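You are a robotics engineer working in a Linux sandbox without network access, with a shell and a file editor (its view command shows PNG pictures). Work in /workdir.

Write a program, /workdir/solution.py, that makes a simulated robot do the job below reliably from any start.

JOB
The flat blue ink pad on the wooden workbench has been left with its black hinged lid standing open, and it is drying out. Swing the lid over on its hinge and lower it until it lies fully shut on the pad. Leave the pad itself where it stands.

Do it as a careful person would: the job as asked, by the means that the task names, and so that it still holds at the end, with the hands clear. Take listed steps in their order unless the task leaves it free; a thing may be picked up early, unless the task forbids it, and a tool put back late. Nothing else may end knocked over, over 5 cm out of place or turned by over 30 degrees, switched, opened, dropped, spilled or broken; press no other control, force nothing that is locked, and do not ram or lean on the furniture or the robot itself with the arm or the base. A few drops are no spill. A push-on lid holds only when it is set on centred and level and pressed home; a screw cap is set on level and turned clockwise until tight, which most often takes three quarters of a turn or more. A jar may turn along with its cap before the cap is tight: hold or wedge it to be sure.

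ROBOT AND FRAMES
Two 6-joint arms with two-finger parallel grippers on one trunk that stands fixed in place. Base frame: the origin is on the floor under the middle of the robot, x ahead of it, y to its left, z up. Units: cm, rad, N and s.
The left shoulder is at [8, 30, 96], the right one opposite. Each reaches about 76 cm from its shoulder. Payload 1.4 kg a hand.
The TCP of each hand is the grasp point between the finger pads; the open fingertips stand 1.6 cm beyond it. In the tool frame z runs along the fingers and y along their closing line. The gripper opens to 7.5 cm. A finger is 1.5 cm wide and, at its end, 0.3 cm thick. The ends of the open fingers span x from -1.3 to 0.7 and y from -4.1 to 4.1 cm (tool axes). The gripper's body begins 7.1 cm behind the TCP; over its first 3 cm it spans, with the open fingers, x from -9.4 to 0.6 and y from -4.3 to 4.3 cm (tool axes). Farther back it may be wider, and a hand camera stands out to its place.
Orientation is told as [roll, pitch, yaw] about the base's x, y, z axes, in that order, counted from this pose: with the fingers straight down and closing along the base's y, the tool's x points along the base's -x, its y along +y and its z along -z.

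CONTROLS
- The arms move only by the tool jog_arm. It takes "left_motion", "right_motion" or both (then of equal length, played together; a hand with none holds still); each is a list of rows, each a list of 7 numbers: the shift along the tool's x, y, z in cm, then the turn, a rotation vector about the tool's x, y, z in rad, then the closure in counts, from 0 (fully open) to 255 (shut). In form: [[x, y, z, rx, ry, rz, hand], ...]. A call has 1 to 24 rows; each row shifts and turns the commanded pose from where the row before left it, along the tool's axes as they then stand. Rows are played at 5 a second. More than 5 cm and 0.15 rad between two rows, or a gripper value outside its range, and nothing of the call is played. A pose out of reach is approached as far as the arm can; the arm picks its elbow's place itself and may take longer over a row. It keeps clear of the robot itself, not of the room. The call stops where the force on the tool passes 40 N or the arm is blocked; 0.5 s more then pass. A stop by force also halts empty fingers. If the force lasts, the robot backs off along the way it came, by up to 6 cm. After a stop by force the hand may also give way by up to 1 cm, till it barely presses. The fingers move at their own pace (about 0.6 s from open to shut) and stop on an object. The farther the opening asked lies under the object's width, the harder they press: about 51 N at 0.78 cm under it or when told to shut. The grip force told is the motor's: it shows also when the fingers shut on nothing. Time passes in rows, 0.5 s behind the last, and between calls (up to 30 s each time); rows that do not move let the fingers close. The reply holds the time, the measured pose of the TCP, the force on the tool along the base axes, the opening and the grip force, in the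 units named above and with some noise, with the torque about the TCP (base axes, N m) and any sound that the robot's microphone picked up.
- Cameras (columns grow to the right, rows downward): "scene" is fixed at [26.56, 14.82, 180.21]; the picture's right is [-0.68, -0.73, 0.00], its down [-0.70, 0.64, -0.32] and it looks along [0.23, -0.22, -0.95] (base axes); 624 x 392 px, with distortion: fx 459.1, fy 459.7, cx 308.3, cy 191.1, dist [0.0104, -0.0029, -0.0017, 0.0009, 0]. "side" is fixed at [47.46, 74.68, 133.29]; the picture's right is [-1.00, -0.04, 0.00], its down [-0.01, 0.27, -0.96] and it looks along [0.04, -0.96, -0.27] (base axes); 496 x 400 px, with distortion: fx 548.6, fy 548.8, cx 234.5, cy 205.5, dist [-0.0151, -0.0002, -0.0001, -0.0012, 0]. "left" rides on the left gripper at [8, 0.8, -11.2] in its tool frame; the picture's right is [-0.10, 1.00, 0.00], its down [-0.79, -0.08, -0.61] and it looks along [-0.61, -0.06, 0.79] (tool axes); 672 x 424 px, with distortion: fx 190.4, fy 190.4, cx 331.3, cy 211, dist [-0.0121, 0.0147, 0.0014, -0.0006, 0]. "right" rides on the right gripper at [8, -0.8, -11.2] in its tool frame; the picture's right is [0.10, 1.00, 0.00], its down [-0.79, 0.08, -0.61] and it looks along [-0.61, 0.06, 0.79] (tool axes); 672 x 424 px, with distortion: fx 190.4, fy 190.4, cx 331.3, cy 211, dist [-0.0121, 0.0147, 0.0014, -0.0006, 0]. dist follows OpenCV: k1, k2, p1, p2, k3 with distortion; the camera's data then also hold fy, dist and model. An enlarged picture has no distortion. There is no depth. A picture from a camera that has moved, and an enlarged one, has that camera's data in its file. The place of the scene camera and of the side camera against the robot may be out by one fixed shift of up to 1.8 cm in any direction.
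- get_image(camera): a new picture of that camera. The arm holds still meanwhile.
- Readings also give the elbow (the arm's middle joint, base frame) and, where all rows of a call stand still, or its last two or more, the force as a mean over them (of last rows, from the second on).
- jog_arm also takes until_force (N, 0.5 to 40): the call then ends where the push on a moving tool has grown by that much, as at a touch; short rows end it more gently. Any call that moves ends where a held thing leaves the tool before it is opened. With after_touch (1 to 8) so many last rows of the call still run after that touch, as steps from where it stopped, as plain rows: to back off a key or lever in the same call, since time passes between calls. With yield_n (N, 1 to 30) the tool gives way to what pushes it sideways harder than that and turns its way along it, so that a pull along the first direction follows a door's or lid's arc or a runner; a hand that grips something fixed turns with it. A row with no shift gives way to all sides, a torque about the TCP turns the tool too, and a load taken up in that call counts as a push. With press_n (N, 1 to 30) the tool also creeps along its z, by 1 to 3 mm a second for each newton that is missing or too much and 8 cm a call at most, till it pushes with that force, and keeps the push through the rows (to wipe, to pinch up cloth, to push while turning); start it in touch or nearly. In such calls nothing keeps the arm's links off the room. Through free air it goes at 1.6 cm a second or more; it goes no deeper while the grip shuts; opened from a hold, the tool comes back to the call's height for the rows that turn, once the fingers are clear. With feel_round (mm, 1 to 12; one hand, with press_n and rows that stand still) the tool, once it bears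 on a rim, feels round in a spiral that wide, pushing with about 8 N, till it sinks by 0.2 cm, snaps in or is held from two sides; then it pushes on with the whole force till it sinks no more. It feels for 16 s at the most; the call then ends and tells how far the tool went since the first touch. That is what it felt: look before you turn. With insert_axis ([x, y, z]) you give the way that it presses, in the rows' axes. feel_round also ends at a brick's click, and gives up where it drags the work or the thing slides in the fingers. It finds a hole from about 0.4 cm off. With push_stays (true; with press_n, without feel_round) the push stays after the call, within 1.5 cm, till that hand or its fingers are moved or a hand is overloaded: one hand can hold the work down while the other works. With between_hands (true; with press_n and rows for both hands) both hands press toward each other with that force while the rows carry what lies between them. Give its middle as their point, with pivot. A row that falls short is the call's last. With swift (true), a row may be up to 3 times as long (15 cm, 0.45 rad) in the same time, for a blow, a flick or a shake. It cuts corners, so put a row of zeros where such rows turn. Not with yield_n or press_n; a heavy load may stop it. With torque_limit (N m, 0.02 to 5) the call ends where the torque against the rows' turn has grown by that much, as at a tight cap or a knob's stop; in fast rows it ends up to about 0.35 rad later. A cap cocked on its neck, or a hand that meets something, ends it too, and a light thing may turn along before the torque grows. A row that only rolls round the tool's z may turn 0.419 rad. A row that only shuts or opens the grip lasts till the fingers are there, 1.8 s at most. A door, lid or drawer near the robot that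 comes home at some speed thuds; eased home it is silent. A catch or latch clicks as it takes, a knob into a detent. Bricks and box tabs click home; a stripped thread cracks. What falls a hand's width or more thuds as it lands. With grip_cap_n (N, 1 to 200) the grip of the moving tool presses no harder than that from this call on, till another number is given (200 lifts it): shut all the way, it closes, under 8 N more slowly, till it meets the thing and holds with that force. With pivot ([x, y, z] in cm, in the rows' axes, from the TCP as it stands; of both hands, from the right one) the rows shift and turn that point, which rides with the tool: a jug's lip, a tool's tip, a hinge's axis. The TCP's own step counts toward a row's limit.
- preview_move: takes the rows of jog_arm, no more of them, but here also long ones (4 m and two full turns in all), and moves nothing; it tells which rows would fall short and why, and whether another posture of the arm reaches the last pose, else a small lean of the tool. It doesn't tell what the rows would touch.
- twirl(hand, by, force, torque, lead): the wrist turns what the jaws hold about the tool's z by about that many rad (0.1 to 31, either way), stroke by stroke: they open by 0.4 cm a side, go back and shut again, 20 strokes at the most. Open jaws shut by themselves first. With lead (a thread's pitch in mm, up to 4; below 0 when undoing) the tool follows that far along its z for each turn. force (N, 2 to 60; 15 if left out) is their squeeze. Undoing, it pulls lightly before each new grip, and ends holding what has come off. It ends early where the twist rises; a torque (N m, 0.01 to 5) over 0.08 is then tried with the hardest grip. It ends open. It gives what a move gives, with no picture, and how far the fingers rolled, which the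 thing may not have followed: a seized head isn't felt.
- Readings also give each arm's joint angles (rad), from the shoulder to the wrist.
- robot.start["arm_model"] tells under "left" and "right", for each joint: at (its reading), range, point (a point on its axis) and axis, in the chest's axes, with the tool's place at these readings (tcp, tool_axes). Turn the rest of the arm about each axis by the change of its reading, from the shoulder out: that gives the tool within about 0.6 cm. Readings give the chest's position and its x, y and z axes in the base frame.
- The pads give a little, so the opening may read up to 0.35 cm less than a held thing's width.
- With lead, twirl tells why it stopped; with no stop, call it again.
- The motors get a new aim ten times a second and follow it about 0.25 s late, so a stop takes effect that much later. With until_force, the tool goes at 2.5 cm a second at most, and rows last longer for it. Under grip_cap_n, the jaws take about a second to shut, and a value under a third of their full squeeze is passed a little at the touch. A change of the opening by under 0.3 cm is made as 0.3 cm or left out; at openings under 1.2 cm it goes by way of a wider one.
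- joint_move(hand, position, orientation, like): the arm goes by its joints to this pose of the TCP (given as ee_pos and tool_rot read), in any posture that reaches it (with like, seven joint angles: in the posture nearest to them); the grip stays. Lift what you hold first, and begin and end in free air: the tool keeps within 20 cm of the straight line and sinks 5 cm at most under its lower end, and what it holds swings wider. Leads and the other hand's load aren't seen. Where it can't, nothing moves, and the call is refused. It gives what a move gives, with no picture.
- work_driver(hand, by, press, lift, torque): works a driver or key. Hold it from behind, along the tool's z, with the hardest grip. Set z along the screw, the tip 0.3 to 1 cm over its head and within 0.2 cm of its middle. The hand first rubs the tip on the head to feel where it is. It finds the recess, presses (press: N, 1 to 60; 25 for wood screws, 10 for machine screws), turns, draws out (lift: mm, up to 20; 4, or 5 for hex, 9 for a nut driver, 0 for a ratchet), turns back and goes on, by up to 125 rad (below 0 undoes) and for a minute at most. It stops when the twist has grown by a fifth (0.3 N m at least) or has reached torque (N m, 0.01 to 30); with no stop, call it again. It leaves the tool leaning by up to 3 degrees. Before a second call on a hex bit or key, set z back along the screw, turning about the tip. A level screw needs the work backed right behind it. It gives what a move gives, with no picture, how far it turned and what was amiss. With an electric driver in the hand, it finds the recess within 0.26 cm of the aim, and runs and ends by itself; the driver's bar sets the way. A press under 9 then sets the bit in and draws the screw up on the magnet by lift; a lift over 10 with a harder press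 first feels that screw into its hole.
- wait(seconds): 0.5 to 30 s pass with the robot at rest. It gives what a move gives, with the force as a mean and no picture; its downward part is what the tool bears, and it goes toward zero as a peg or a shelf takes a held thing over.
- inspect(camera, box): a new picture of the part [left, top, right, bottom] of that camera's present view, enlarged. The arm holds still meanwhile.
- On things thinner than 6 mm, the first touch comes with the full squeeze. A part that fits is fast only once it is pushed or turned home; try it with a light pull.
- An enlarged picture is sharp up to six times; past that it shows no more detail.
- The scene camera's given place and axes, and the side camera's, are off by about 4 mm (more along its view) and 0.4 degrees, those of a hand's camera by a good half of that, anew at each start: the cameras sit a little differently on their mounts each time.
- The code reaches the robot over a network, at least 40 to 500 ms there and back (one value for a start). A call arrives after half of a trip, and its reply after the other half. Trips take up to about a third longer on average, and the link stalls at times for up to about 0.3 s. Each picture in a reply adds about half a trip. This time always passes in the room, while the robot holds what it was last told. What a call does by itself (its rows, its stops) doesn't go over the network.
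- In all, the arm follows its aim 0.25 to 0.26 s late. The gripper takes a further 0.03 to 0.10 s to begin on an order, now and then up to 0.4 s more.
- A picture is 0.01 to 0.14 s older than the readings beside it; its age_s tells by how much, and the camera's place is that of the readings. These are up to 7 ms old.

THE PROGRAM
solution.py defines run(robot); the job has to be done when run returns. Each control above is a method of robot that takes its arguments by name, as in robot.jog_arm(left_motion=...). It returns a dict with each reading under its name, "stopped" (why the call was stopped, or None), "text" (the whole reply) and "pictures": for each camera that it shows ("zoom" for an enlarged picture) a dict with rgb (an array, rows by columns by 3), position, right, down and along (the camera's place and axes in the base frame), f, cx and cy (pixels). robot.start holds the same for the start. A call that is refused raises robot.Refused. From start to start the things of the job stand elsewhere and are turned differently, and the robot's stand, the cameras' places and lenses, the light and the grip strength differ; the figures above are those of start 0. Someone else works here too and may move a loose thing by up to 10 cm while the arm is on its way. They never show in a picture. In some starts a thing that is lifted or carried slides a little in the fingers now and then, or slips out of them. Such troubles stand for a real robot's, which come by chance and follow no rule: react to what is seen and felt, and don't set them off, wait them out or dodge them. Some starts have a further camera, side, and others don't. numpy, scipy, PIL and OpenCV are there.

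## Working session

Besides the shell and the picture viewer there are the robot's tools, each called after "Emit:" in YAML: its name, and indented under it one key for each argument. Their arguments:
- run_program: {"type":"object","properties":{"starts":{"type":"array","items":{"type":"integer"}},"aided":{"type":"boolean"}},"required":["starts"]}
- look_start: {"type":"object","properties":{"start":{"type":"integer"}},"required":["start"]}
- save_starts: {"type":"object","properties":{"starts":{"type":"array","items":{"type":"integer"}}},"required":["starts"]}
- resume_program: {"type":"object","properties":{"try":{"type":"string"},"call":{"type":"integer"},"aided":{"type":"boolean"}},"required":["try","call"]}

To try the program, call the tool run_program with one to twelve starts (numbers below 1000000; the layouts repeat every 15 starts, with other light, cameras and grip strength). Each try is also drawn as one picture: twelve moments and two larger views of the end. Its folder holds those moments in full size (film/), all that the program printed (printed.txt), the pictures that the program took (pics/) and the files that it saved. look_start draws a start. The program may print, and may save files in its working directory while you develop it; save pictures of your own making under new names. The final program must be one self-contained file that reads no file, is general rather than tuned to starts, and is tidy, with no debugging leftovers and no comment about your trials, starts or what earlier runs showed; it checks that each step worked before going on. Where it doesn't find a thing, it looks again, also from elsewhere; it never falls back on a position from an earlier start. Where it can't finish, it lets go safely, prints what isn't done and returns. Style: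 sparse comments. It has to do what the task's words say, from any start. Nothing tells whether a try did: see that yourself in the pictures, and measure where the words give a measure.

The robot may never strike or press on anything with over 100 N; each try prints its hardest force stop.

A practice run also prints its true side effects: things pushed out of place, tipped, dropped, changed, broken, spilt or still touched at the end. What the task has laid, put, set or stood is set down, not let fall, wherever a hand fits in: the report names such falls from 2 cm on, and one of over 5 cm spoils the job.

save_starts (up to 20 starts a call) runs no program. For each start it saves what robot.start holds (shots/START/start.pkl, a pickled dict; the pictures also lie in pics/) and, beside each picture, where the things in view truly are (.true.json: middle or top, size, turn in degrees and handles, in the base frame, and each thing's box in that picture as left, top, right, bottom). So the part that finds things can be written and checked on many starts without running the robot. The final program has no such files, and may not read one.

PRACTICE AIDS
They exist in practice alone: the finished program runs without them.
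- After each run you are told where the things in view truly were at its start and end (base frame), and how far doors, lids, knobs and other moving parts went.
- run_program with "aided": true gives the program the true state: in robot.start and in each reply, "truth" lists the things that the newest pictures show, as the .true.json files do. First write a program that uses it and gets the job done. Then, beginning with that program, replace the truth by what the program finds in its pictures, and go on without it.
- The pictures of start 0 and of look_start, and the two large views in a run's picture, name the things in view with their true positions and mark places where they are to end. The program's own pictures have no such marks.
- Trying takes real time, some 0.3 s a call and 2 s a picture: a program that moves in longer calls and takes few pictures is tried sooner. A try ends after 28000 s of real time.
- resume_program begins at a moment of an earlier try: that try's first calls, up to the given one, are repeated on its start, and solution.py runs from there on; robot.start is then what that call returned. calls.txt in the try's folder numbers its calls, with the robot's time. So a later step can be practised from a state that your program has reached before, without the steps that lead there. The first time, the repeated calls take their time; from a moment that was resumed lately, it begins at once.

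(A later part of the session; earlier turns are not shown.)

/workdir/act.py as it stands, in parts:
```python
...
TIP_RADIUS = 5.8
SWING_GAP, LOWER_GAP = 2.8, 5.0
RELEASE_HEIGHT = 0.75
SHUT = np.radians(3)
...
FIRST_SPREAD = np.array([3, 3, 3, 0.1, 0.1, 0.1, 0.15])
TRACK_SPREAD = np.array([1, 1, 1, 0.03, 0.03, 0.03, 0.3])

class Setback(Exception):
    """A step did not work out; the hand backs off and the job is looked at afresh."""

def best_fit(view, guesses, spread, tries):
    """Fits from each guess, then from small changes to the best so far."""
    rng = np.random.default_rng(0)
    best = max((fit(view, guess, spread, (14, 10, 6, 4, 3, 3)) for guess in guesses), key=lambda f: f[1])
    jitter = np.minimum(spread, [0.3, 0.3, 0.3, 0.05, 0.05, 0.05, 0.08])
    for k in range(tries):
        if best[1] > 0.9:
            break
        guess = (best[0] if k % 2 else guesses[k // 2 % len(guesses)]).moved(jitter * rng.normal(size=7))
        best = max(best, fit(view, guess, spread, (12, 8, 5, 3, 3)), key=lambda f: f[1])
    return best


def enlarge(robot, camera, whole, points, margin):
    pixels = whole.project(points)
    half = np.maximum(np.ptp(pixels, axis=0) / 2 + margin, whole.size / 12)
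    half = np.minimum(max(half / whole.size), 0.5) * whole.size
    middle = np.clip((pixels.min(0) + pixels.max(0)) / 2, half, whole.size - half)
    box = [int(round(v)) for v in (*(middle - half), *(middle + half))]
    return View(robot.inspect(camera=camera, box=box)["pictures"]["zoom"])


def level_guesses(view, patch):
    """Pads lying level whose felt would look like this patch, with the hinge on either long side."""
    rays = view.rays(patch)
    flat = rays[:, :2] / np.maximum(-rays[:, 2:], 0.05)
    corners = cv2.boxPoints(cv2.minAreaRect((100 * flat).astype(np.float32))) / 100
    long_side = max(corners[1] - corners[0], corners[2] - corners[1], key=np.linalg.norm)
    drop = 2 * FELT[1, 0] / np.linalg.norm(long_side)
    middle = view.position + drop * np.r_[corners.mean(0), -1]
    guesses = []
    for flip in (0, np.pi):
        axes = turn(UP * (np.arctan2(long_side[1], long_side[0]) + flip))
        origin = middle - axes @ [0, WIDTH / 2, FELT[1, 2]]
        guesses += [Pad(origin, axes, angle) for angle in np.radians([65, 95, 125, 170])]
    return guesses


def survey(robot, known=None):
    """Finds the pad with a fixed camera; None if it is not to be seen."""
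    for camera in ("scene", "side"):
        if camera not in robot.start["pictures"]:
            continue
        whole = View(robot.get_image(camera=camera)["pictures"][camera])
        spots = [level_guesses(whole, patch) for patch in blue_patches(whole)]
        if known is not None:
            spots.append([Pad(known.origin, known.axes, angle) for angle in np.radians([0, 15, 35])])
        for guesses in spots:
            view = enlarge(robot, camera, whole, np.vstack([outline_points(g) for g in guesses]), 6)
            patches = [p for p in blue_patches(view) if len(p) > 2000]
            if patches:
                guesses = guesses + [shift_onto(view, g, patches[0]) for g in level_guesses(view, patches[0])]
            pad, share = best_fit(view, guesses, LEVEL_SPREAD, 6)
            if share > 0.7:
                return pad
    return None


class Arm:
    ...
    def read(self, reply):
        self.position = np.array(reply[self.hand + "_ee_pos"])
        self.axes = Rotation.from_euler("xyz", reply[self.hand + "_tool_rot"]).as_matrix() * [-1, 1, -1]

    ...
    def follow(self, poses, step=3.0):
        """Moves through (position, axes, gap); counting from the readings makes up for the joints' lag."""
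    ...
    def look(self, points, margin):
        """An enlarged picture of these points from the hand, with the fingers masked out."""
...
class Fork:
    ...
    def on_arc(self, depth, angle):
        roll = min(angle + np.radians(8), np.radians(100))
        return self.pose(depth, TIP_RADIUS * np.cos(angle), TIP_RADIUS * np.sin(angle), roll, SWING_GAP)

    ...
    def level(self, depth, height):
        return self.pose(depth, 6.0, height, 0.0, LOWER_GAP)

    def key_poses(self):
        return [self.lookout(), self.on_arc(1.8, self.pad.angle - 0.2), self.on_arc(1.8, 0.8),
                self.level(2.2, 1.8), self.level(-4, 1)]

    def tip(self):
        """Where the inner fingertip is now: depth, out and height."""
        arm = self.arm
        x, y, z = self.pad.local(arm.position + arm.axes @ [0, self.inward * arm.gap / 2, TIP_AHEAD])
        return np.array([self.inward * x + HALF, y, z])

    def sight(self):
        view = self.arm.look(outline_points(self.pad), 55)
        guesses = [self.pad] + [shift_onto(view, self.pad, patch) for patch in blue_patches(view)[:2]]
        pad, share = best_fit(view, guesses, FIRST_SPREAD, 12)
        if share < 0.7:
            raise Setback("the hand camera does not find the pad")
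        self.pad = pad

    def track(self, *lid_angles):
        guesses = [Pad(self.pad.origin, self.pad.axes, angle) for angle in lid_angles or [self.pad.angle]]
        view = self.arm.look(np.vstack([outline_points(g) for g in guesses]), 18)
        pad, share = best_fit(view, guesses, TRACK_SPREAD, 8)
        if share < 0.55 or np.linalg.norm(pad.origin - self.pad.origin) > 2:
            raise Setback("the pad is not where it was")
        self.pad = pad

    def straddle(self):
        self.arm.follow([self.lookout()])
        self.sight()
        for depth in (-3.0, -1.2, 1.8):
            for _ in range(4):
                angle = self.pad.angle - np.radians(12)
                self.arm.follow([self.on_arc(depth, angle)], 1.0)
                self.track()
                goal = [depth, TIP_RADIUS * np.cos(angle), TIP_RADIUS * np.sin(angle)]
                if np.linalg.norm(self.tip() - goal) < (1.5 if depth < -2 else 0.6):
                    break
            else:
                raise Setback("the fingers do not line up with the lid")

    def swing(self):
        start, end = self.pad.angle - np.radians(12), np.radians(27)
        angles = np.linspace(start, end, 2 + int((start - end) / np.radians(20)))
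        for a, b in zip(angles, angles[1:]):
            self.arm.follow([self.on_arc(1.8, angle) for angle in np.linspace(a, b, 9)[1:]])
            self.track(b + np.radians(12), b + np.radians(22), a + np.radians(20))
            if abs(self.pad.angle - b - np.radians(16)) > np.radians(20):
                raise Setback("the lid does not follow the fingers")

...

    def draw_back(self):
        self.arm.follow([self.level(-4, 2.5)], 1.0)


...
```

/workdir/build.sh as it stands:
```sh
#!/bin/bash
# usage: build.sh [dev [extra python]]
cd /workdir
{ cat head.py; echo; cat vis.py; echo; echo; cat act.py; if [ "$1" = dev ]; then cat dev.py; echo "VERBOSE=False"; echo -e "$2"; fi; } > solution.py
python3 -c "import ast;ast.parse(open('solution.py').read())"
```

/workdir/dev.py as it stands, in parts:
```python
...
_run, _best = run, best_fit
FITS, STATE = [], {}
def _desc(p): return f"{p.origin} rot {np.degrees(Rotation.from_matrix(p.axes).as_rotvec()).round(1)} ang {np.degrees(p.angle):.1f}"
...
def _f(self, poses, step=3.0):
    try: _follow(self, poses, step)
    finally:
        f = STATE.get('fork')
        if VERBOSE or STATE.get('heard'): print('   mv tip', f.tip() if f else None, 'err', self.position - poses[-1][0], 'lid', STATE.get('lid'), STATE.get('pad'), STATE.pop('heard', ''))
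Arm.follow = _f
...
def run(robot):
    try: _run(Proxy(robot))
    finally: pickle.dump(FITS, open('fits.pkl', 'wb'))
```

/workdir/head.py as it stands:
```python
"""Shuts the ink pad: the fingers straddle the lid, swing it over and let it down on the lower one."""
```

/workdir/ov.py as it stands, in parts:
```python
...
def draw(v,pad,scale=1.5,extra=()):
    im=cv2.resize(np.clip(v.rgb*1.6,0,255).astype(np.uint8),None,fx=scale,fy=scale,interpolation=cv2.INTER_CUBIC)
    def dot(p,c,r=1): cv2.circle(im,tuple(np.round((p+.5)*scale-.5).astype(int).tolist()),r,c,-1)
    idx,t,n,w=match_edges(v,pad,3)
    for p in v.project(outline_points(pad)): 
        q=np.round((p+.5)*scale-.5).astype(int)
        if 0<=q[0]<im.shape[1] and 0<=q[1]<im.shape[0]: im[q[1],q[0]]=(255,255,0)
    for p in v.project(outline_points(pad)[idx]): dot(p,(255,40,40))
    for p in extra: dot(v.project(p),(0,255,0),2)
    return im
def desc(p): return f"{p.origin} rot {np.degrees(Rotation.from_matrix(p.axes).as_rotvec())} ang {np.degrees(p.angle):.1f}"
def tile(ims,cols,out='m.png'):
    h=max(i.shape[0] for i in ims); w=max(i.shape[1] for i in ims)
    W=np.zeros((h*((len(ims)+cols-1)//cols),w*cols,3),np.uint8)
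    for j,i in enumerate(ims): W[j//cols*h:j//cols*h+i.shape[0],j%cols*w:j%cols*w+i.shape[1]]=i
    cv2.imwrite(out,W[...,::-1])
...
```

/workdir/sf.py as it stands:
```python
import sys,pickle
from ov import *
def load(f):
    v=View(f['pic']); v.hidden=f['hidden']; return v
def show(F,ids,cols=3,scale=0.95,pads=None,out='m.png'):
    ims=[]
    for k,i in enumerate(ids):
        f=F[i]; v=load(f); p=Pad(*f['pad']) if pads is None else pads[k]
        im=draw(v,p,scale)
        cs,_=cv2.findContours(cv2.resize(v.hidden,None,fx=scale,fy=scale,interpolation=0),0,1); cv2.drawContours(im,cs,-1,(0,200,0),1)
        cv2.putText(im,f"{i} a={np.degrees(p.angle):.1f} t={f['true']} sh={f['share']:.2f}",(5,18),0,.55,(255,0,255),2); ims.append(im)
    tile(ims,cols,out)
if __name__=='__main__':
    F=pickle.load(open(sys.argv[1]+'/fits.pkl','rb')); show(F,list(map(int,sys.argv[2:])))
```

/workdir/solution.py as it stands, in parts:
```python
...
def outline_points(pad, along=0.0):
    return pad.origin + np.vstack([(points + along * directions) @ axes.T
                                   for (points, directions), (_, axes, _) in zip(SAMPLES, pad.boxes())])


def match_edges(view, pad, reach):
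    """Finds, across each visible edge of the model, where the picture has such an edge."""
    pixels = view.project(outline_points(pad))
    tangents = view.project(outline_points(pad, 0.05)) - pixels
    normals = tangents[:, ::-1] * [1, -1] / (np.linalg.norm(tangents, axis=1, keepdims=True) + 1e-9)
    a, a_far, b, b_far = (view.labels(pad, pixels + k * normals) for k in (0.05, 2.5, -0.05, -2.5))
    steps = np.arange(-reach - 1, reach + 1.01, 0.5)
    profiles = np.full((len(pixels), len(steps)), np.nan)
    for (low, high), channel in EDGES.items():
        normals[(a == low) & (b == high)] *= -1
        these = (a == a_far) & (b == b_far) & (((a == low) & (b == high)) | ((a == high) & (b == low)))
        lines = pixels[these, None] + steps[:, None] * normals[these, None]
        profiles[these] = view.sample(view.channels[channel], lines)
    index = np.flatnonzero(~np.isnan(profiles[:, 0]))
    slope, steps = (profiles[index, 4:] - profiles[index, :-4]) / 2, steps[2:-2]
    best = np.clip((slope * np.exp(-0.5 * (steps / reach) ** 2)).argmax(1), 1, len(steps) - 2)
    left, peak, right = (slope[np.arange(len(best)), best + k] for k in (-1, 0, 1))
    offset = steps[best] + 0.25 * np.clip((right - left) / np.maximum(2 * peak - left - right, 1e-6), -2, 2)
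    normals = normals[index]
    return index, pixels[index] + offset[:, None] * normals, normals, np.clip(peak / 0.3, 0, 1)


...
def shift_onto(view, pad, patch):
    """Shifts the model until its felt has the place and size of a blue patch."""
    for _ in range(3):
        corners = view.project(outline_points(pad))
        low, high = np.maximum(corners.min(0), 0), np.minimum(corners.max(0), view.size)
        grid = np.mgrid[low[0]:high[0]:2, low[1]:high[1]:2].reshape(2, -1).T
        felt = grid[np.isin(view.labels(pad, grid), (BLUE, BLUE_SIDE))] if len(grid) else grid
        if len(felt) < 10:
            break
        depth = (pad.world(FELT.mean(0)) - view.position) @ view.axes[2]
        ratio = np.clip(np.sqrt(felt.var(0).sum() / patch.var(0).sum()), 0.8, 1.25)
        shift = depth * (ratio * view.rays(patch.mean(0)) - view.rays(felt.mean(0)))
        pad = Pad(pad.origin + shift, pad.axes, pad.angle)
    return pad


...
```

View /workdir/m.png

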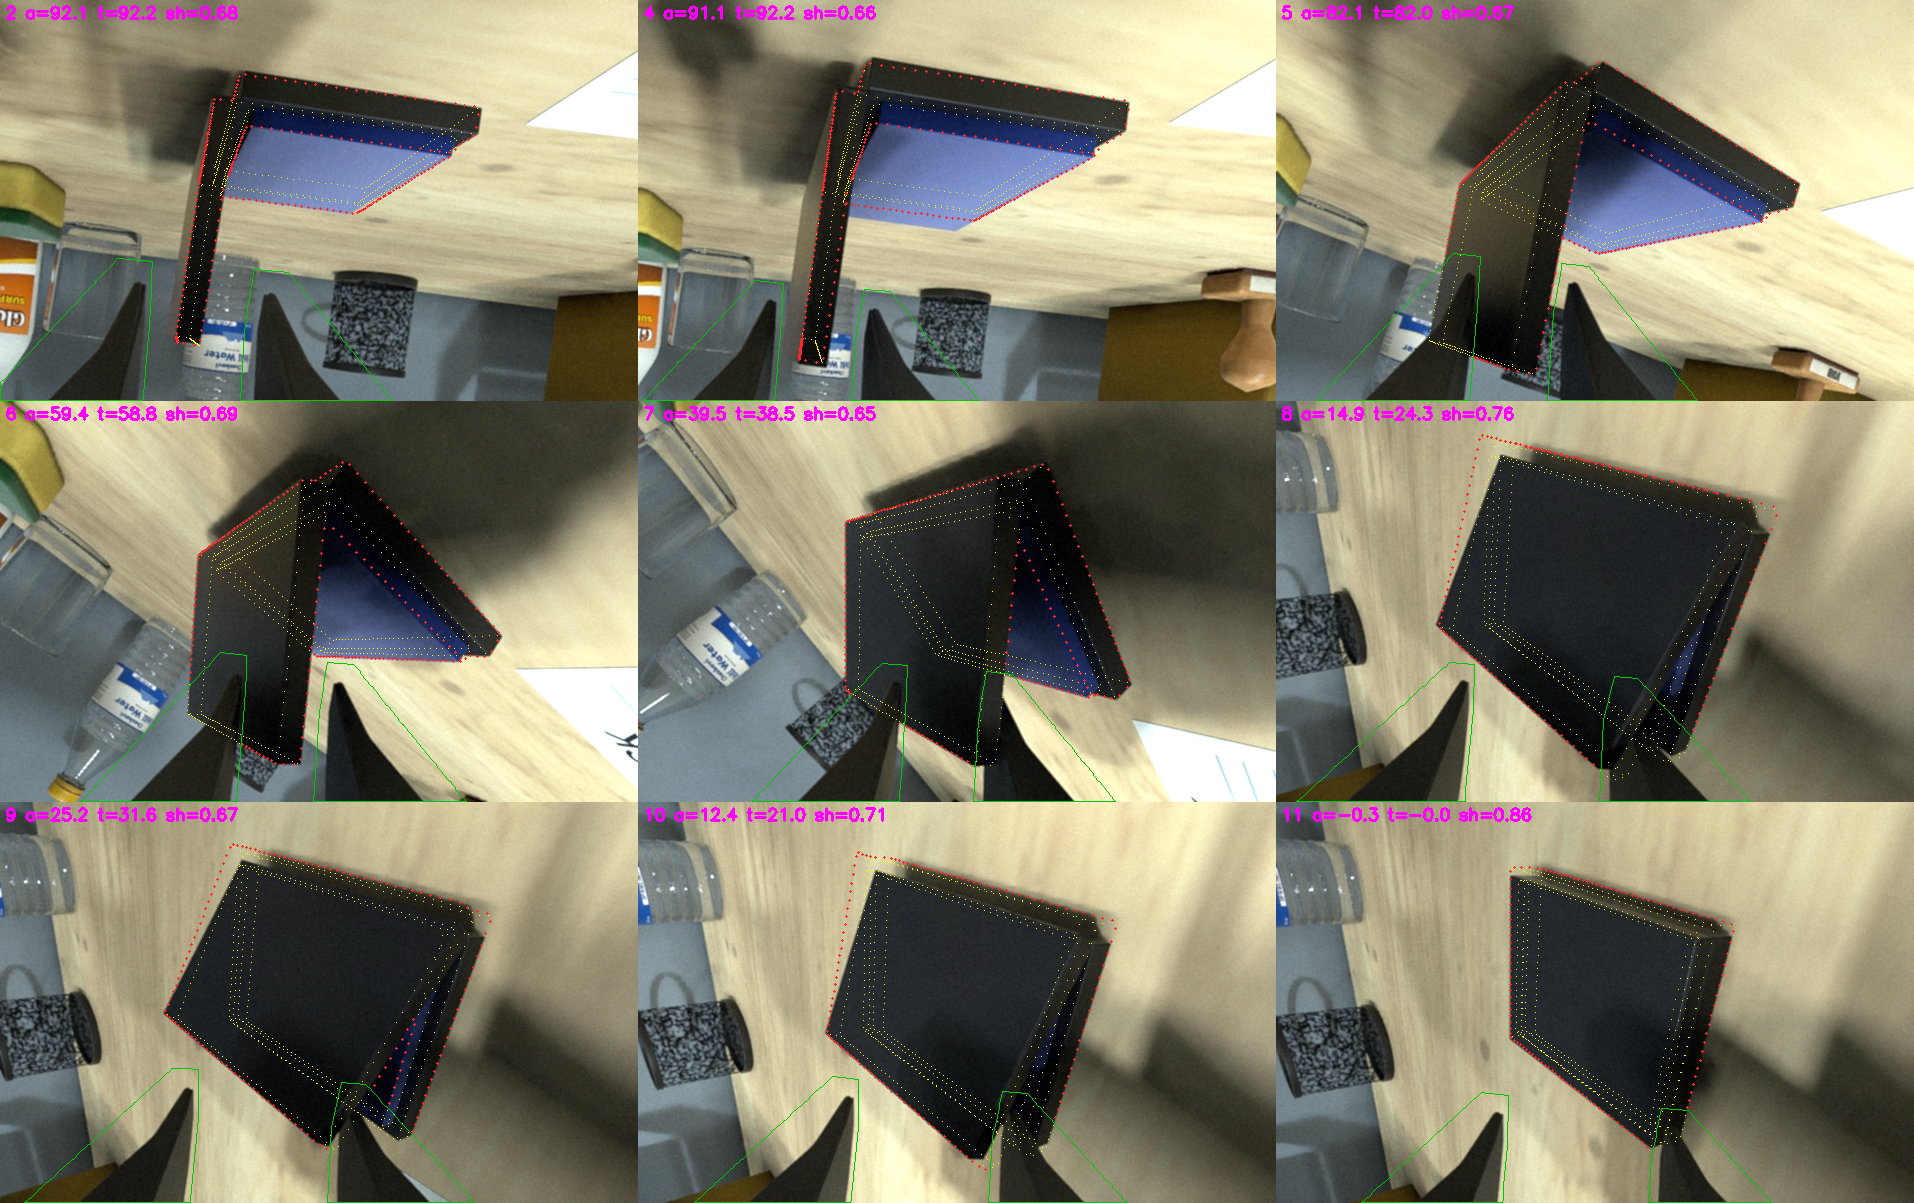

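```bash
cd /workdir; cat > vis.py <<'E'
import cv2
import numpy as np
from scipy import ndimage
from scipy.optimize import least_squares
from scipy.spatial.transform import Rotation

# Pad frame: origin in the middle of the hinge, x along it, y toward the pad's front, z up.
HALF, WIDTH = 5.5, 7.2
BASE = np.array([[-HALF, 0, -0.8], [HALF, WIDTH, 0]])
FELT = np.array([[-5.1, 0.4, 0], [5.1, 6.8, 0.5]])
LID = np.array([[-HALF, 0, 0], [HALF, WIDTH, 0.65]])
UP = np.array([0.0, 0.0, 1.0])

# What a pixel shows; each black face has a label of its own, from BLACK upward.
HIDDEN, BLUE, BENCH, BLUE_SIDE, BLACK = range(5)


def turn(vector):
    return Rotation.from_rotvec(vector).as_matrix()


def turn_between(a, b):
    return Rotation.from_matrix(b @ a.T).as_rotvec()


def edge_samples(box, spacing=0.3):
    points, directions = [], []
    for k in range(3):
        i, j = (k + 1) % 3, (k + 2) % 3
        n = max(2, int((box[1, k] - box[0, k]) / spacing))
        for a in box[:, i]:
            for b in box[:, j]:
                p = np.zeros((n, 3))
                p[:, i], p[:, j] = a, b
                p[:, k] = box[0, k] + (np.arange(n) + 0.5) / n * (box[1, k] - box[0, k])
                points.append(p)
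                directions.append(np.tile(np.eye(3)[k], (n, 1)))
    return np.vstack(points), np.vstack(directions)


class Pad:
    SAMPLES = [edge_samples(box) for box in (BASE, FELT, LID)]

    def __init__(self, origin, axes, angle):
        self.origin, self.axes, self.angle = np.array(origin, float), axes, angle
        self.box_axes = axes, axes, axes @ turn([angle, 0, 0])

    def moved(self, d):
        return Pad(self.origin + d[:3], turn(d[3:6]) @ self.axes, self.angle + d[6])

    def opened(self, angle):
        return Pad(self.origin, self.axes, angle)

    def world(self, local):
        return self.origin + np.asarray(local, float) @ self.axes.T

    def local(self, point):
        return (point - self.origin) @ self.axes

    def edges(self, slide=0.0):
        return self.origin + np.vstack([(points + slide * directions) @ axes.T
                                        for (points, directions), axes in zip(self.SAMPLES, self.box_axes)])


class View:
    def __init__(self, picture):
        self.rgb = picture["rgb"].astype(np.float32)
        self.position = np.array(picture["position"], float)
        u, _, vt = np.linalg.svd([picture["right"], picture["down"], picture["along"]])
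        self.axes = u @ vt
        self.f = picture["f"]
        self.centre = np.array([picture["cx"], picture["cy"]])
        self.size = np.array(self.rgb.shape[1::-1])
        self.hidden = np.zeros(self.rgb.shape[:2], np.uint8)
        r, g, b = cv2.GaussianBlur(self.rgb, (0, 0), 1.0).transpose(2, 0, 1)
        self.light = np.log((r + g) / 2 + 12)
        self.blue_light = np.log(b + 12)
        self.blueness = np.log((b + 12) / (np.maximum(r, g) + 12))

    def project(self, points):
        d = (points - self.position) @ self.axes.T
        return self.centre + self.f * d[..., :2] / np.maximum(d[..., 2:], 0.5)

    def rays(self, pixels):
        flat = (pixels - self.centre) / self.f
        return np.concatenate([flat, np.ones_like(flat[..., :1])], -1) @ self.axes

    def sample(self, image, pixels, order=1):
        return ndimage.map_coordinates(image, [pixels[..., 1], pixels[..., 0]], order=order, mode="nearest")

    def labels(self, pad, pixels):
        rays = self.rays(pixels)
        label, nearest = np.full(len(pixels), BENCH), np.full(len(pixels), np.inf)
        faces = BLACK + np.arange(3), np.array([BLUE_SIDE, BLUE_SIDE, BLUE]), BLACK + np.arange(3, 6)
        for box, axes, face in zip((BASE, FELT, LID), pad.box_axes, faces):
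            t = (box[:, None] - (self.position - pad.origin) @ axes) / (rays @ axes + 1e-12)
            enter, leave = t.min(0).max(1), t.max(0).min(1)
            hit = (enter < leave) & (enter > 0) & (enter < nearest)
            label[hit], nearest[hit] = face[t.min(0).argmax(1)][hit], enter[hit]
        outside = ((pixels < 2) | (pixels > self.size - 3)).any(1)
        label[outside | (self.sample(self.hidden, pixels, 0) > 0)] = HIDDEN
        return label


def match_edges(view, pad, reach):
    """Finds, across each visible edge of the model, where the picture has such an edge."""
    pixels = view.project(pad.edges())
    tangents = view.project(pad.edges(0.05)) - pixels
    tangents /= np.linalg.norm(tangents, axis=1, keepdims=True) + 1e-9
    normals = tangents[:, ::-1] * [1, -1]
    a, a_far, b, b_far = (view.labels(pad, pixels + k * normals) for k in (0.05, 2.0, -0.05, -2.0))
    normals[a > b] *= -1
    ahead, behind = np.minimum(a, b), np.maximum(a, b)
    crease = ahead >= BLACK
    wide = (np.minimum(a, BLACK) == np.minimum(a_far, BLACK)) & (np.minimum(b, BLACK) == np.minimum(b_far, BLACK))
    usable = (a != b) & (ahead != HIDDEN) & np.where(crease, (a == a_far) & (b == b_far) & (reach < 6), wide)
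    index = np.flatnonzero(usable)
    pixels, tangents, normals, ahead, behind, crease = (
        v[index] for v in (pixels, tangents, normals, ahead, behind, crease))

    steps = np.arange(-reach - 6, reach + 6.01, 0.5)
    lines = pixels[:, None] + steps[:, None] * normals[:, None]
    profiles = np.zeros(lines.shape[:2])
    for image, these in ((view.light, (ahead == BENCH) | crease),
                         (view.blueness, (ahead == BLUE) & (behind == BENCH)),
                         (view.blue_light, np.isin(ahead, (BLUE, BLUE_SIDE)) & (behind != BENCH))):
        for k in (-2.5, 0, 2.5):
            profiles[these] += view.sample(image, lines[these] + k * tangents[these, None]) / 3

    # Sharp steps count; the soft rims of shadows cancel out.
    sharp, soft = (2 * ndimage.gaussian_filter1d(profiles, s, order=1, mode="nearest") for s in (1.5, 6))
    slope = np.where(crease[:, None], np.abs(sharp), np.maximum(sharp, -0.3 * sharp)) - np.abs(soft)
    slope, steps = slope[:, 12:-12], steps[12:-12]
    best = np.clip((slope * np.exp(-0.5 * (steps / (0.7 * reach)) ** 2)).argmax(1), 1, len(steps) - 2)
    left, peak, right = (slope[np.arange(len(best)), best + k] for k in (-1, 0, 1))
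    offset = steps[best] + 0.25 * np.clip((right - left) / np.maximum(2 * peak - left - right, 1e-6), -2, 2)
    return index, pixels + offset[:, None] * normals, normals, np.clip(peak / 0.04, 0, 1), crease


def fit(view, guess, prior, spread, reaches):
    """Fits pose and lid angle to the edges; gives the pad, the share of its outline found, and a score."""
    d = np.r_[guess.origin - prior.origin, turn_between(prior.axes, guess.axes), guess.angle - prior.angle]
    for reach in reaches:
        index, targets, normals, weights, crease = match_edges(view, prior.moved(d), reach)
        if np.sum(~crease) < 20:
            return guess, 0.0, -np.inf

        def misses(x):
            return ((view.project(prior.moved(x).edges()[index]) - targets) * normals).sum(1)

        def cost(x):
            e = misses(x) / max(0.8, reach / 5)
            return np.r_[weights * np.sign(e) * np.sqrt(np.log1p(e * e)), 2 * x / spread]

        d = least_squares(cost, d, x_scale=spread, max_nfev=8).x
    agree = np.clip(2 * weights, 0, 1) * np.exp(-0.5 * (misses(d) / 1.2) ** 2)
    score = agree[~crease].sum() + 0.5 * agree[crease].sum() - 0.5 * np.sum(~crease) - np.sum((d / spread) ** 2)
    return prior.moved(d), agree[~crease].mean(), score


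def best_fit(view, guesses, spread, tries):
    """Fits from each guess, then from small changes to the best one so far."""
    fits = [(*fit(view, guess, guess, spread, reaches), guess)
            for guess in guesses for reaches in ((16, 10, 7, 5, 3, 3), (7, 5, 3, 3))]
    best = max(fits, key=lambda f: f[2])
    rng = np.random.default_rng(0)
    jitter = np.minimum(spread, [0.3, 0.2, 0.2, 0.02, 0.03, 0.03, 0.05])
    for k in range(tries):
        guess = best[3 * (k % 2)].moved(jitter * rng.normal(size=7))
        best = max(best, (*fit(view, guess, best[3], spread, (10, 7, 5, 3, 3)), best[3]), key=lambda f: f[2])
    return best[:2]


def blue_patches(view):
    mask = cv2.morphologyEx((view.blueness > 0.27).astype(np.uint8), cv2.MORPH_OPEN, np.ones((3, 3), np.uint8))
    _, labels, stats, _ = cv2.connectedComponentsWithStats(mask)
    order = 1 + np.argsort(-stats[1:, cv2.CC_STAT_AREA])
    return [np.argwhere(labels == k)[:, ::-1].astype(float) for k in order[:4] if stats[k, cv2.CC_STAT_AREA] > 120]


def shift_onto(view, pad, patch):
    """Shifts the model until its felt has the place and size of a blue patch."""
    for _ in range(3):
        outline = view.project(pad.edges())
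        low, high = np.maximum(outline.min(0), 0), np.minimum(outline.max(0), view.size)
        if (high - low < 4).any():
            break
        grid = np.mgrid[low[0]:high[0]:2, low[1]:high[1]:2].reshape(2, -1).T
        felt = grid[np.isin(view.labels(pad, grid), (BLUE, BLUE_SIDE))]
        if len(felt) < 10:
            break
        depth = (pad.world(FELT.mean(0)) - view.position) @ view.axes[2]
        ratio = np.clip(np.sqrt(felt.var(0).sum() / patch.var(0).sum()), 0.8, 1.25)
        shift = depth * (ratio * view.rays(patch.mean(0)) - view.rays(felt.mean(0)))
        pad = Pad(pad.origin + shift, pad.axes, pad.angle)
    return pad
E
python3 - <<'E'
import re
s=open('act.py').read()
s=s[:s.index('def best_fit')]+s[s.index('def enlarge'):]
s=s.replace('outline_points(g)','g.edges()').replace('outline_points(self.pad)','self.pad.edges()')
s=s.replace('Pad(self.pad.origin, self.pad.axes, angle)','self.pad.opened(angle)').replace('Pad(known.origin, known.axes, angle)','known.opened(angle)')
s=s.replace("TRACK_SPREAD = np.array([1, 1, 1, 0.03, 0.03, 0.03, 0.3])","TRACK_SPREAD = np.array([0.4, 0.4, 0.4, 0.02, 0.02, 0.02, 0.3])")
open('act.py','w').write(s)
s=open('ov.py').read()
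s=s.replace("idx,t,n,w=match_edges(v,pad,3)","idx,t,n,w,cr=match_edges(v,pad,3)").replace("outline_points(pad)","pad.edges()")
s=s.replace("    for p in v.project(pad.edges()[idx]): dot(p,(255,40,40))","    for p,tt,ww in zip(v.project(pad.edges()[idx]),t,w): dot(p,(0,255,255) if ww>.4 and np.linalg.norm(p-tt)<1.3 else (255,40,40))")
s=s.replace("im[q[1],q[0]]=(255,255,0)","pass")
open('ov.py','w').write(s)
E
cat > refit.py <<'E'
import sys,pickle,time
from sf import *
TR=np.array([0.4,0.4,0.4,0.02,0.02,0.02,0.3])
F=pickle.load(open(sys.argv[1]+'/fits.pkl','rb')); prev=None; pads={}
for i,f in enumerate(F):
    v=load(f); G=[Pad(*g) for g in f['guesses']]; sp=f['spread']
    track=sp[0]<2
    if track: G=[prev.opened(g.angle) for g in G]; sp=TR
    t=time.time(); p,sh=best_fit(v,G,sp,8); prev=p; pads[i]=p; f['share']=sh
    print(i,desc(p),'true',f['true'],'corner',p.world([-5.5,6,0]),f'sh {sh:.2f} {time.time()-t:.1f}s')
ids=list(map(int,sys.argv[2:]))
if ids: show(F,ids,pads=[pads[i] for i in ids])
E
python3 refit.py runs/006_start0 2 4 5 7 8 9 10 11 0
```

```text
0 [ 62.71 -10.21  89.62] rot [-0.05  0.29  0.05] ang 93.4 true 92.2 corner [57.2  -4.21 89.64] sh 0.86 3.1s
1 [ 63.44 -11.48  88.8 ] rot [-4.03  4.42  0.24] ang 92.3 true 92.2 corner [57.91 -5.5  88.81] sh 0.87 0.9s
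2 [ 63.89 -10.92  88.73] rot [-2.72  4.37  2.33] ang 91.4 true 92.2 corner [58.16 -5.15 88.88] sh 0.67 1.2s
3 [ 63.95 -10.8   88.86] rot [-2.26  4.39  2.82] ang 91.1 true 92.2 corner [58.17 -5.07 89.06] sh 0.64 0.7s
4 [ 64.19 -10.51  88.93] rot [-0.84  4.36  4.58] ang 90.0 true 92.2 corner [58.24 -4.96 89.28] sh 0.60 0.7s
5 [ 63.67 -10.6   89.42] rot [-2.5   4.66  1.15] ang 79.7 true 82.0 corner [58.06 -4.71 89.61] sh 0.59 0.8s
6 [ 63.86 -10.5   89.7 ] rot [-3.72  4.08  0.22] ang 59.0 true 58.8 corner [58.34 -4.52 89.71] sh 0.68 1.0s
7 [ 64.01 -10.32  89.82] rot [-4.    3.84 -0.  ] ang 39.1 true 38.5 corner [58.51 -4.32 89.77] sh 0.66 0.9s
8 [ 64.27 -10.5   90.03] rot [-3.99  4.04 -0.01] ang 32.2 true 24.3 corner [58.77 -4.5  90.  ] sh 0.60 0.7s
9 [ 64.15 -10.31  89.83] rot [-3.86  3.82 -0.15] ang 31.8 true 31.6 corner [58.67 -4.3  89.79] sh 0.77 0.7s
10 [ 64.24 -10.22  89.64] rot [-3.46  3.59 -0.04] ang 21.5 true 21.0 corner [58.74 -4.22 89.62] sh 0.76 0.7s
11 [ 64.37 -10.16  89.53] rot [-4.63  3.01 -0.12] ang 0.0 true -0.0 corner [58.87 -4.16 89.33] sh 0.69 0.7s
12 [ 64.34 -10.39  89.48] rot [-4.7   2.99 -0.14] ang 0.5 true -0.0 corner [58.85 -4.39 89.27] sh 0.76 0.6s
13 [ 62.67 -10.08  90.26] rot [-0.39  0.87 -0.33] ang 0.5 true -0.0 corner [57.21 -4.05 90.3 ] sh 0.99 0.7s
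```

View /workdir/m.png

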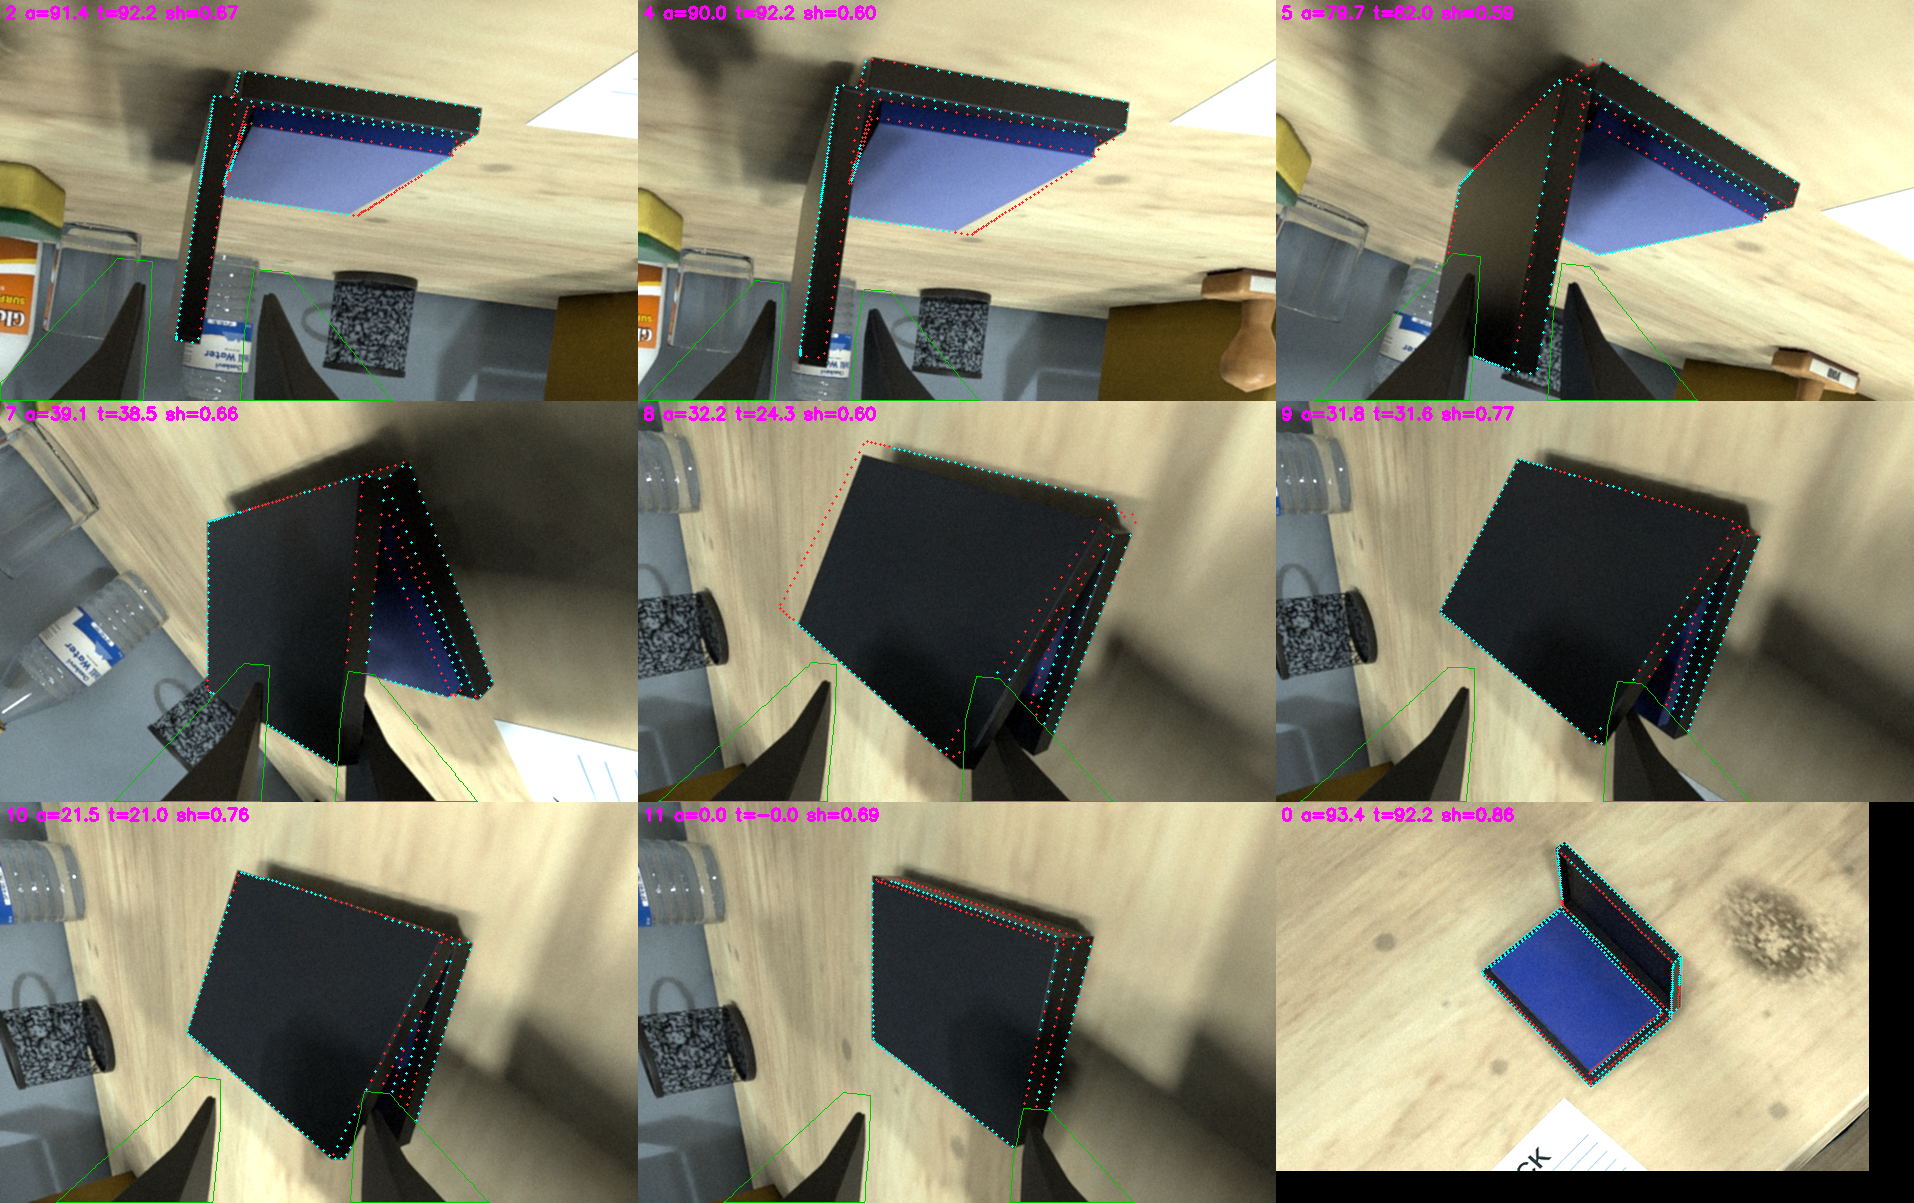

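```bash
cd /workdir; python3 - <<'E'
s=open('vis.py').read()
s=s.replace('''    tangents = view.project(pad.edges(0.05)) - pixels
    tangents /= np.linalg.norm(tangents, axis=1, keepdims=True) + 1e-9
''','''    tangents = view.project(pad.edges(0.05)) - pixels
    lengths = np.linalg.norm(tangents, axis=1) + 1e-9
    tangents /= lengths[:, None]
''')
s=s.replace("    return index, pixels + offset[:, None] * normals, normals, np.clip(peak / 0.04, 0, 1), crease",
"""    lengths = np.minimum(lengths[index] / np.percentile(lengths, 60), 1) * np.where(crease, 0.5, 1)
    return index, pixels + offset[:, None] * normals, normals, np.clip(peak / 0.04, 0, 1), lengths, crease""")
s=s.replace("index, targets, normals, weights, crease = match_edges","index, targets, normals, clarity, lengths, crease = match_edges")
s=s.replace("np.r_[weights * np.sign(e) * np.sqrt(np.log1p(e * e)), 2 * x / spread]","np.r_[np.sign(e) * np.sqrt(clarity * lengths * np.log1p(e * e)), 2 * x / spread]")
s=s.replace('''    agree = np.clip(2 * weights, 0, 1) * np.exp(-0.5 * (misses(d) / 1.2) ** 2)
    score = agree[~crease].sum() + 0.5 * agree[crease].sum() - 0.5 * np.sum(~crease) - np.sum((d / spread) ** 2)
    return prior.moved(d), agree[~crease].mean(), score''','''    found = lengths * np.clip(2 * clarity, 0, 1) * np.exp(-0.5 * (misses(d) / 1.3) ** 2)
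    outline = lengths[~crease].sum()
    return prior.moved(d), found[~crease].sum() / outline, found.sum() - 0.5 * outline - 0.5 * np.sum((d / spread) ** 2)''')
open('vis.py','w').write(s)
s=open('ov.py').read().replace("idx,t,n,w,cr=","idx,t,n,w,ln,cr="); open('ov.py','w').write(s)
s=open('refit.py').read().replace("0.02,0.02,0.02","0.012,0.012,0.012").replace("G=[prev.opened(g.angle) for g in G]","G=[prev.opened(G[0].angle+d) for d in (-.2,-.1,0,.1)]"); open('refit.py','w').write(s)
E
echo "pickle.dump({i:(p.origin,p.axes,p.angle) for i,p in pads.items()},open(sys.argv[1]+'/refit.pkl','wb'))" >> refit.py
python3 refit.py runs/006_start0
cat > calib.py <<'E'
import sys,vis
from sf import *
items=[]
for d in sys.argv[1:]:
    F=pickle.load(open(d+'/fits.pkl','rb')); P=pickle.load(open(d+'/refit.pkl','rb'))
    items+=[[load(f),Pad(*P[i]).opened(np.radians(f['true']))] for i,f in enumerate(F) if f['spread'][3]>0.011]
def setdims(x):
    fx,fy,fz,lt,bz,w0=x
    vis.FELT[:]=[[-fx,fy,0],[fx,7.2-fy,fz]]; vis.LID[1,2]=lt; vis.BASE[0,2]=-bz; vis.LID[0,2]=w0
    new=[]
    for box,ref in zip((vis.BASE,vis.FELT,vis.LID),REF): new.append((box[0]+ref[0]*(box[1]-box[0]),ref[1]))
    Pad.SAMPLES=new
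REF=[((p-b[0])/(b[1]-b[0]),d) for (p,d),b in zip(Pad.SAMPLES,(BASE,FELT,LID))]
x=np.array([FELT[1,0],FELT[0,1],FELT[1,2],LID[1,2],-BASE[0,2],0])
sp=np.array([.4,.4,.4,.03,.03,.03,.002])
for it in range(8):
    setdims(x)
    for m in items: m[1]=fit(m[0],m[1],m[1],sp,(5,4))[0]
    M=[match_edges(v,p,5) for v,p in items]
    def cost(y):
        setdims(y); out=[]
        for (v,p),(i,t,n,c,l,cr) in zip(items,M):
            e=((v.project(p.edges()[i])-t)*n).sum(1)/1.5; out.append(np.sign(e)*np.sqrt(c*l*np.log1p(e*e)))
        return np.concatenate(out)
    r=least_squares(cost,x); x=r.x; print(x.round(3).tolist(),r.cost)
E
python3 calib.py runs/006_start0
```

```text
0 [ 62.74 -10.23  89.55] rot [-0.02  0.24  0.11] ang 93.5 true 92.2 corner [57.23 -4.24 89.57] sh 0.90 2.9s
1 [ 63.45 -11.48  88.79] rot [-3.95  4.43  0.28] ang 92.0 true 92.2 corner [57.92 -5.51 88.81] sh 0.89 1.0s
2 [ 63.55 -11.15  88.89] rot [-3.66  4.52 -0.17] ang 92.2 true 92.2 corner [58.07 -5.13 88.94] sh 0.72 1.4s
3 [ 63.59 -11.06  89.04] rot [-3.54  4.56 -0.12] ang 92.2 true 92.2 corner [58.1  -5.05 89.11] sh 0.71 1.4s
4 [ 63.63 -10.96  89.27] rot [-3.44  4.68 -0.16] ang 92.4 true 92.2 corner [58.15 -4.94 89.36] sh 0.67 1.1s
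5 [ 63.68 -10.53  89.43] rot [-3.09  4.4   0.3 ] ang 81.7 true 82.0 corner [58.15 -4.56 89.53] sh 0.67 1.1s
6 [ 63.85 -10.5   89.7 ] rot [-3.66  4.12  0.19] ang 58.9 true 58.8 corner [58.33 -4.52 89.72] sh 0.69 1.1s
7 [ 64.01 -10.32  89.82] rot [-3.99  3.85 -0.  ] ang 39.1 true 38.5 corner [58.51 -4.33 89.77] sh 0.69 1.2s
8 [ 64.28 -10.14  89.98] rot [-3.92  3.79 -0.11] ang 24.1 true 24.3 corner [58.79 -4.13 89.93] sh 0.81 1.1s
9 [ 64.15 -10.31  89.83] rot [-3.89  3.7  -0.25] ang 31.7 true 31.6 corner [58.68 -4.28 89.77] sh 0.78 1.2s
10 [ 64.27 -10.19  89.62] rot [-4.02  3.3  -0.3 ] ang 21.6 true 21.0 corner [58.79 -4.16 89.52] sh 0.84 1.1s
11 [ 64.35 -10.16  89.53] rot [-4.26  2.92 -0.21] ang -0.3 true -0.0 corner [58.87 -4.14 89.36] sh 0.73 1.1s
12 [ 64.56 -10.23  89.24] rot [-4.87  2.2  -0.37] ang 0.6 true -0.0 corner [59.09 -4.2  88.94] sh 0.86 1.1s
13 [ 62.78 -10.15  89.94] rot [-0.04  0.39 -0.15] ang 1.6 true -0.0 corner [57.3  -4.14 89.97] sh 0.97 0.8s
[5.057, 0.484, 0.543, 0.661, 0.807, -0.006] 333.8121967993304
[5.058, 0.507, 0.55, 0.674, 0.806, -0.009] 321.689218153694
[5.057, 0.509, 0.551, 0.684, 0.804, -0.013] 289.03929749283054
[5.055, 0.51, 0.552, 0.691, 0.803, -0.016] 285.4942548641577
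[5.053, 0.508, 0.552, 0.696, 0.802, -0.017] 285.2821827004557
[5.052, 0.507, 0.553, 0.7, 0.802, -0.017] 284.2240018063844
[5.05, 0.505, 0.554, 0.703, 0.801, -0.016] 283.83098216995836
[5.049, 0.504, 0.554, 0.705, 0.801, -0.015] 282.2427596715687
```

```bash
cd /workdir; python3 - <<'E'
s=open('vis.py').read()
s=s.replace("[[-5.1, 0.4, 0], [5.1, 6.8, 0.5]]","[[-5.05, 0.5, 0], [5.05, 6.7, 0.55]]").replace("WIDTH, 0.65]","WIDTH, 0.7]")
open('vis.py','w').write(s)
s=open('act.py').read()
s=s.replace("0.02, 0.02, 0.02","0.012, 0.012, 0.012").replace("SWING_GAP, LOWER_GAP = 2.8, 5.0","SWING_GAP, LOWER_GAP = 3.3, 5.0\nGRIP_DEPTH = 2.1").replace("RELEASE_HEIGHT = 0.75","RELEASE_HEIGHT = 0.6")
s=s.replace("on_arc(1.8,","on_arc(GRIP_DEPTH,").replace("(-3.0, -1.2, 1.8)","(-3.0, -1.2, GRIP_DEPTH)").replace("np.radians(12)\n","np.radians(13)\n")
a=s.index("    def track(");b=s.index("        view = self.arm.look(np.vstack")
s=s[:a]+'''    def track(self, *lid_angles):
        guesses = [self.pad.opened(angle) for angle in lid_angles or [self.pad.angle]]
'''+s[b:]
a=s.index("    def swing(");b=s.index("    def draw_back")
s=s[:a]+'''    def resting_angle(self):
        """The lid's angle if it lies on the inner finger."""
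        depth, out, height = self.tip()
        if depth < 0:
            return 0.0
        slant = np.arctan2(height, out)
        return slant + (depth / np.tan(self.tilt) * np.cos(slant) + 0.1) / np.hypot(out, height)

    def swing(self):
        start, end = self.pad.angle - np.radians(13), np.radians(24)
        angles = np.linspace(start, end, 2 + int((start - end) / np.radians(20)))
        for a, b in zip(angles, angles[1:]):
            self.arm.follow([self.on_arc(GRIP_DEPTH, angle) for angle in np.linspace(a, b, 9)[1:]])
            lowest = self.resting_angle()
            self.track(*lowest + np.radians([-5, 2, 9, 16, 23]))
            if not np.radians(-10) < self.pad.angle - lowest < np.radians(30):
                raise Setback("the lid does not follow the fingers")

    def lower(self):
        self.arm.follow([self.level(GRIP_DEPTH, 2.3)], 0.25)
        self.track(*self.resting_angle() + np.radians([-6, 0, 6]))
        for depths in ([1.85, 1.6, 1.4, 1.2], [1.0, 0.8, 0.6], [0.45, 0.3, 0.15, 0, -0.15, -0.3, -0.6, -1.0]):
            for depth in depths:
                height = np.interp(depth, [0.2, 0.8, GRIP_DEPTH], [RELEASE_HEIGHT, RELEASE_HEIGHT + 0.5, 2.3])
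                self.arm.follow([self.level(depth, height)])
            self.track(*self.resting_angle() + np.radians([-6, 0, 6]))

'''+s[b:]
open('act.py','w').write(s)
s=open('dev.py').read()
s=s.replace("f.pad = pad; tip","f.pad = pad; tip").replace("print('   mv tip', f.tip() if f else None, 'err', self.position - poses[-1][0], 'lid'","print('   mv tip', f.tip() if f else None, 'rest %.1f' % np.degrees(f.resting_angle()) if f else '', 'lid'")
s=s.replace("    finally: pickle.dump(FITS, open('fits.pkl', 'wb'))","    finally:\n        pickle.dump(FITS, open('fits.pkl', 'wb'))\n        print('.' * 3000 if PAD else '')").replace("FITS, STATE = [], {}","FITS, STATE, PAD = [], {}, False")
s=s.replace("print('.' * 3000 if PAD else '')","pass")
open('dev.py','w').write(s)
E
./build.sh dev "VERBOSE=True"
```

```text
(no output)
```

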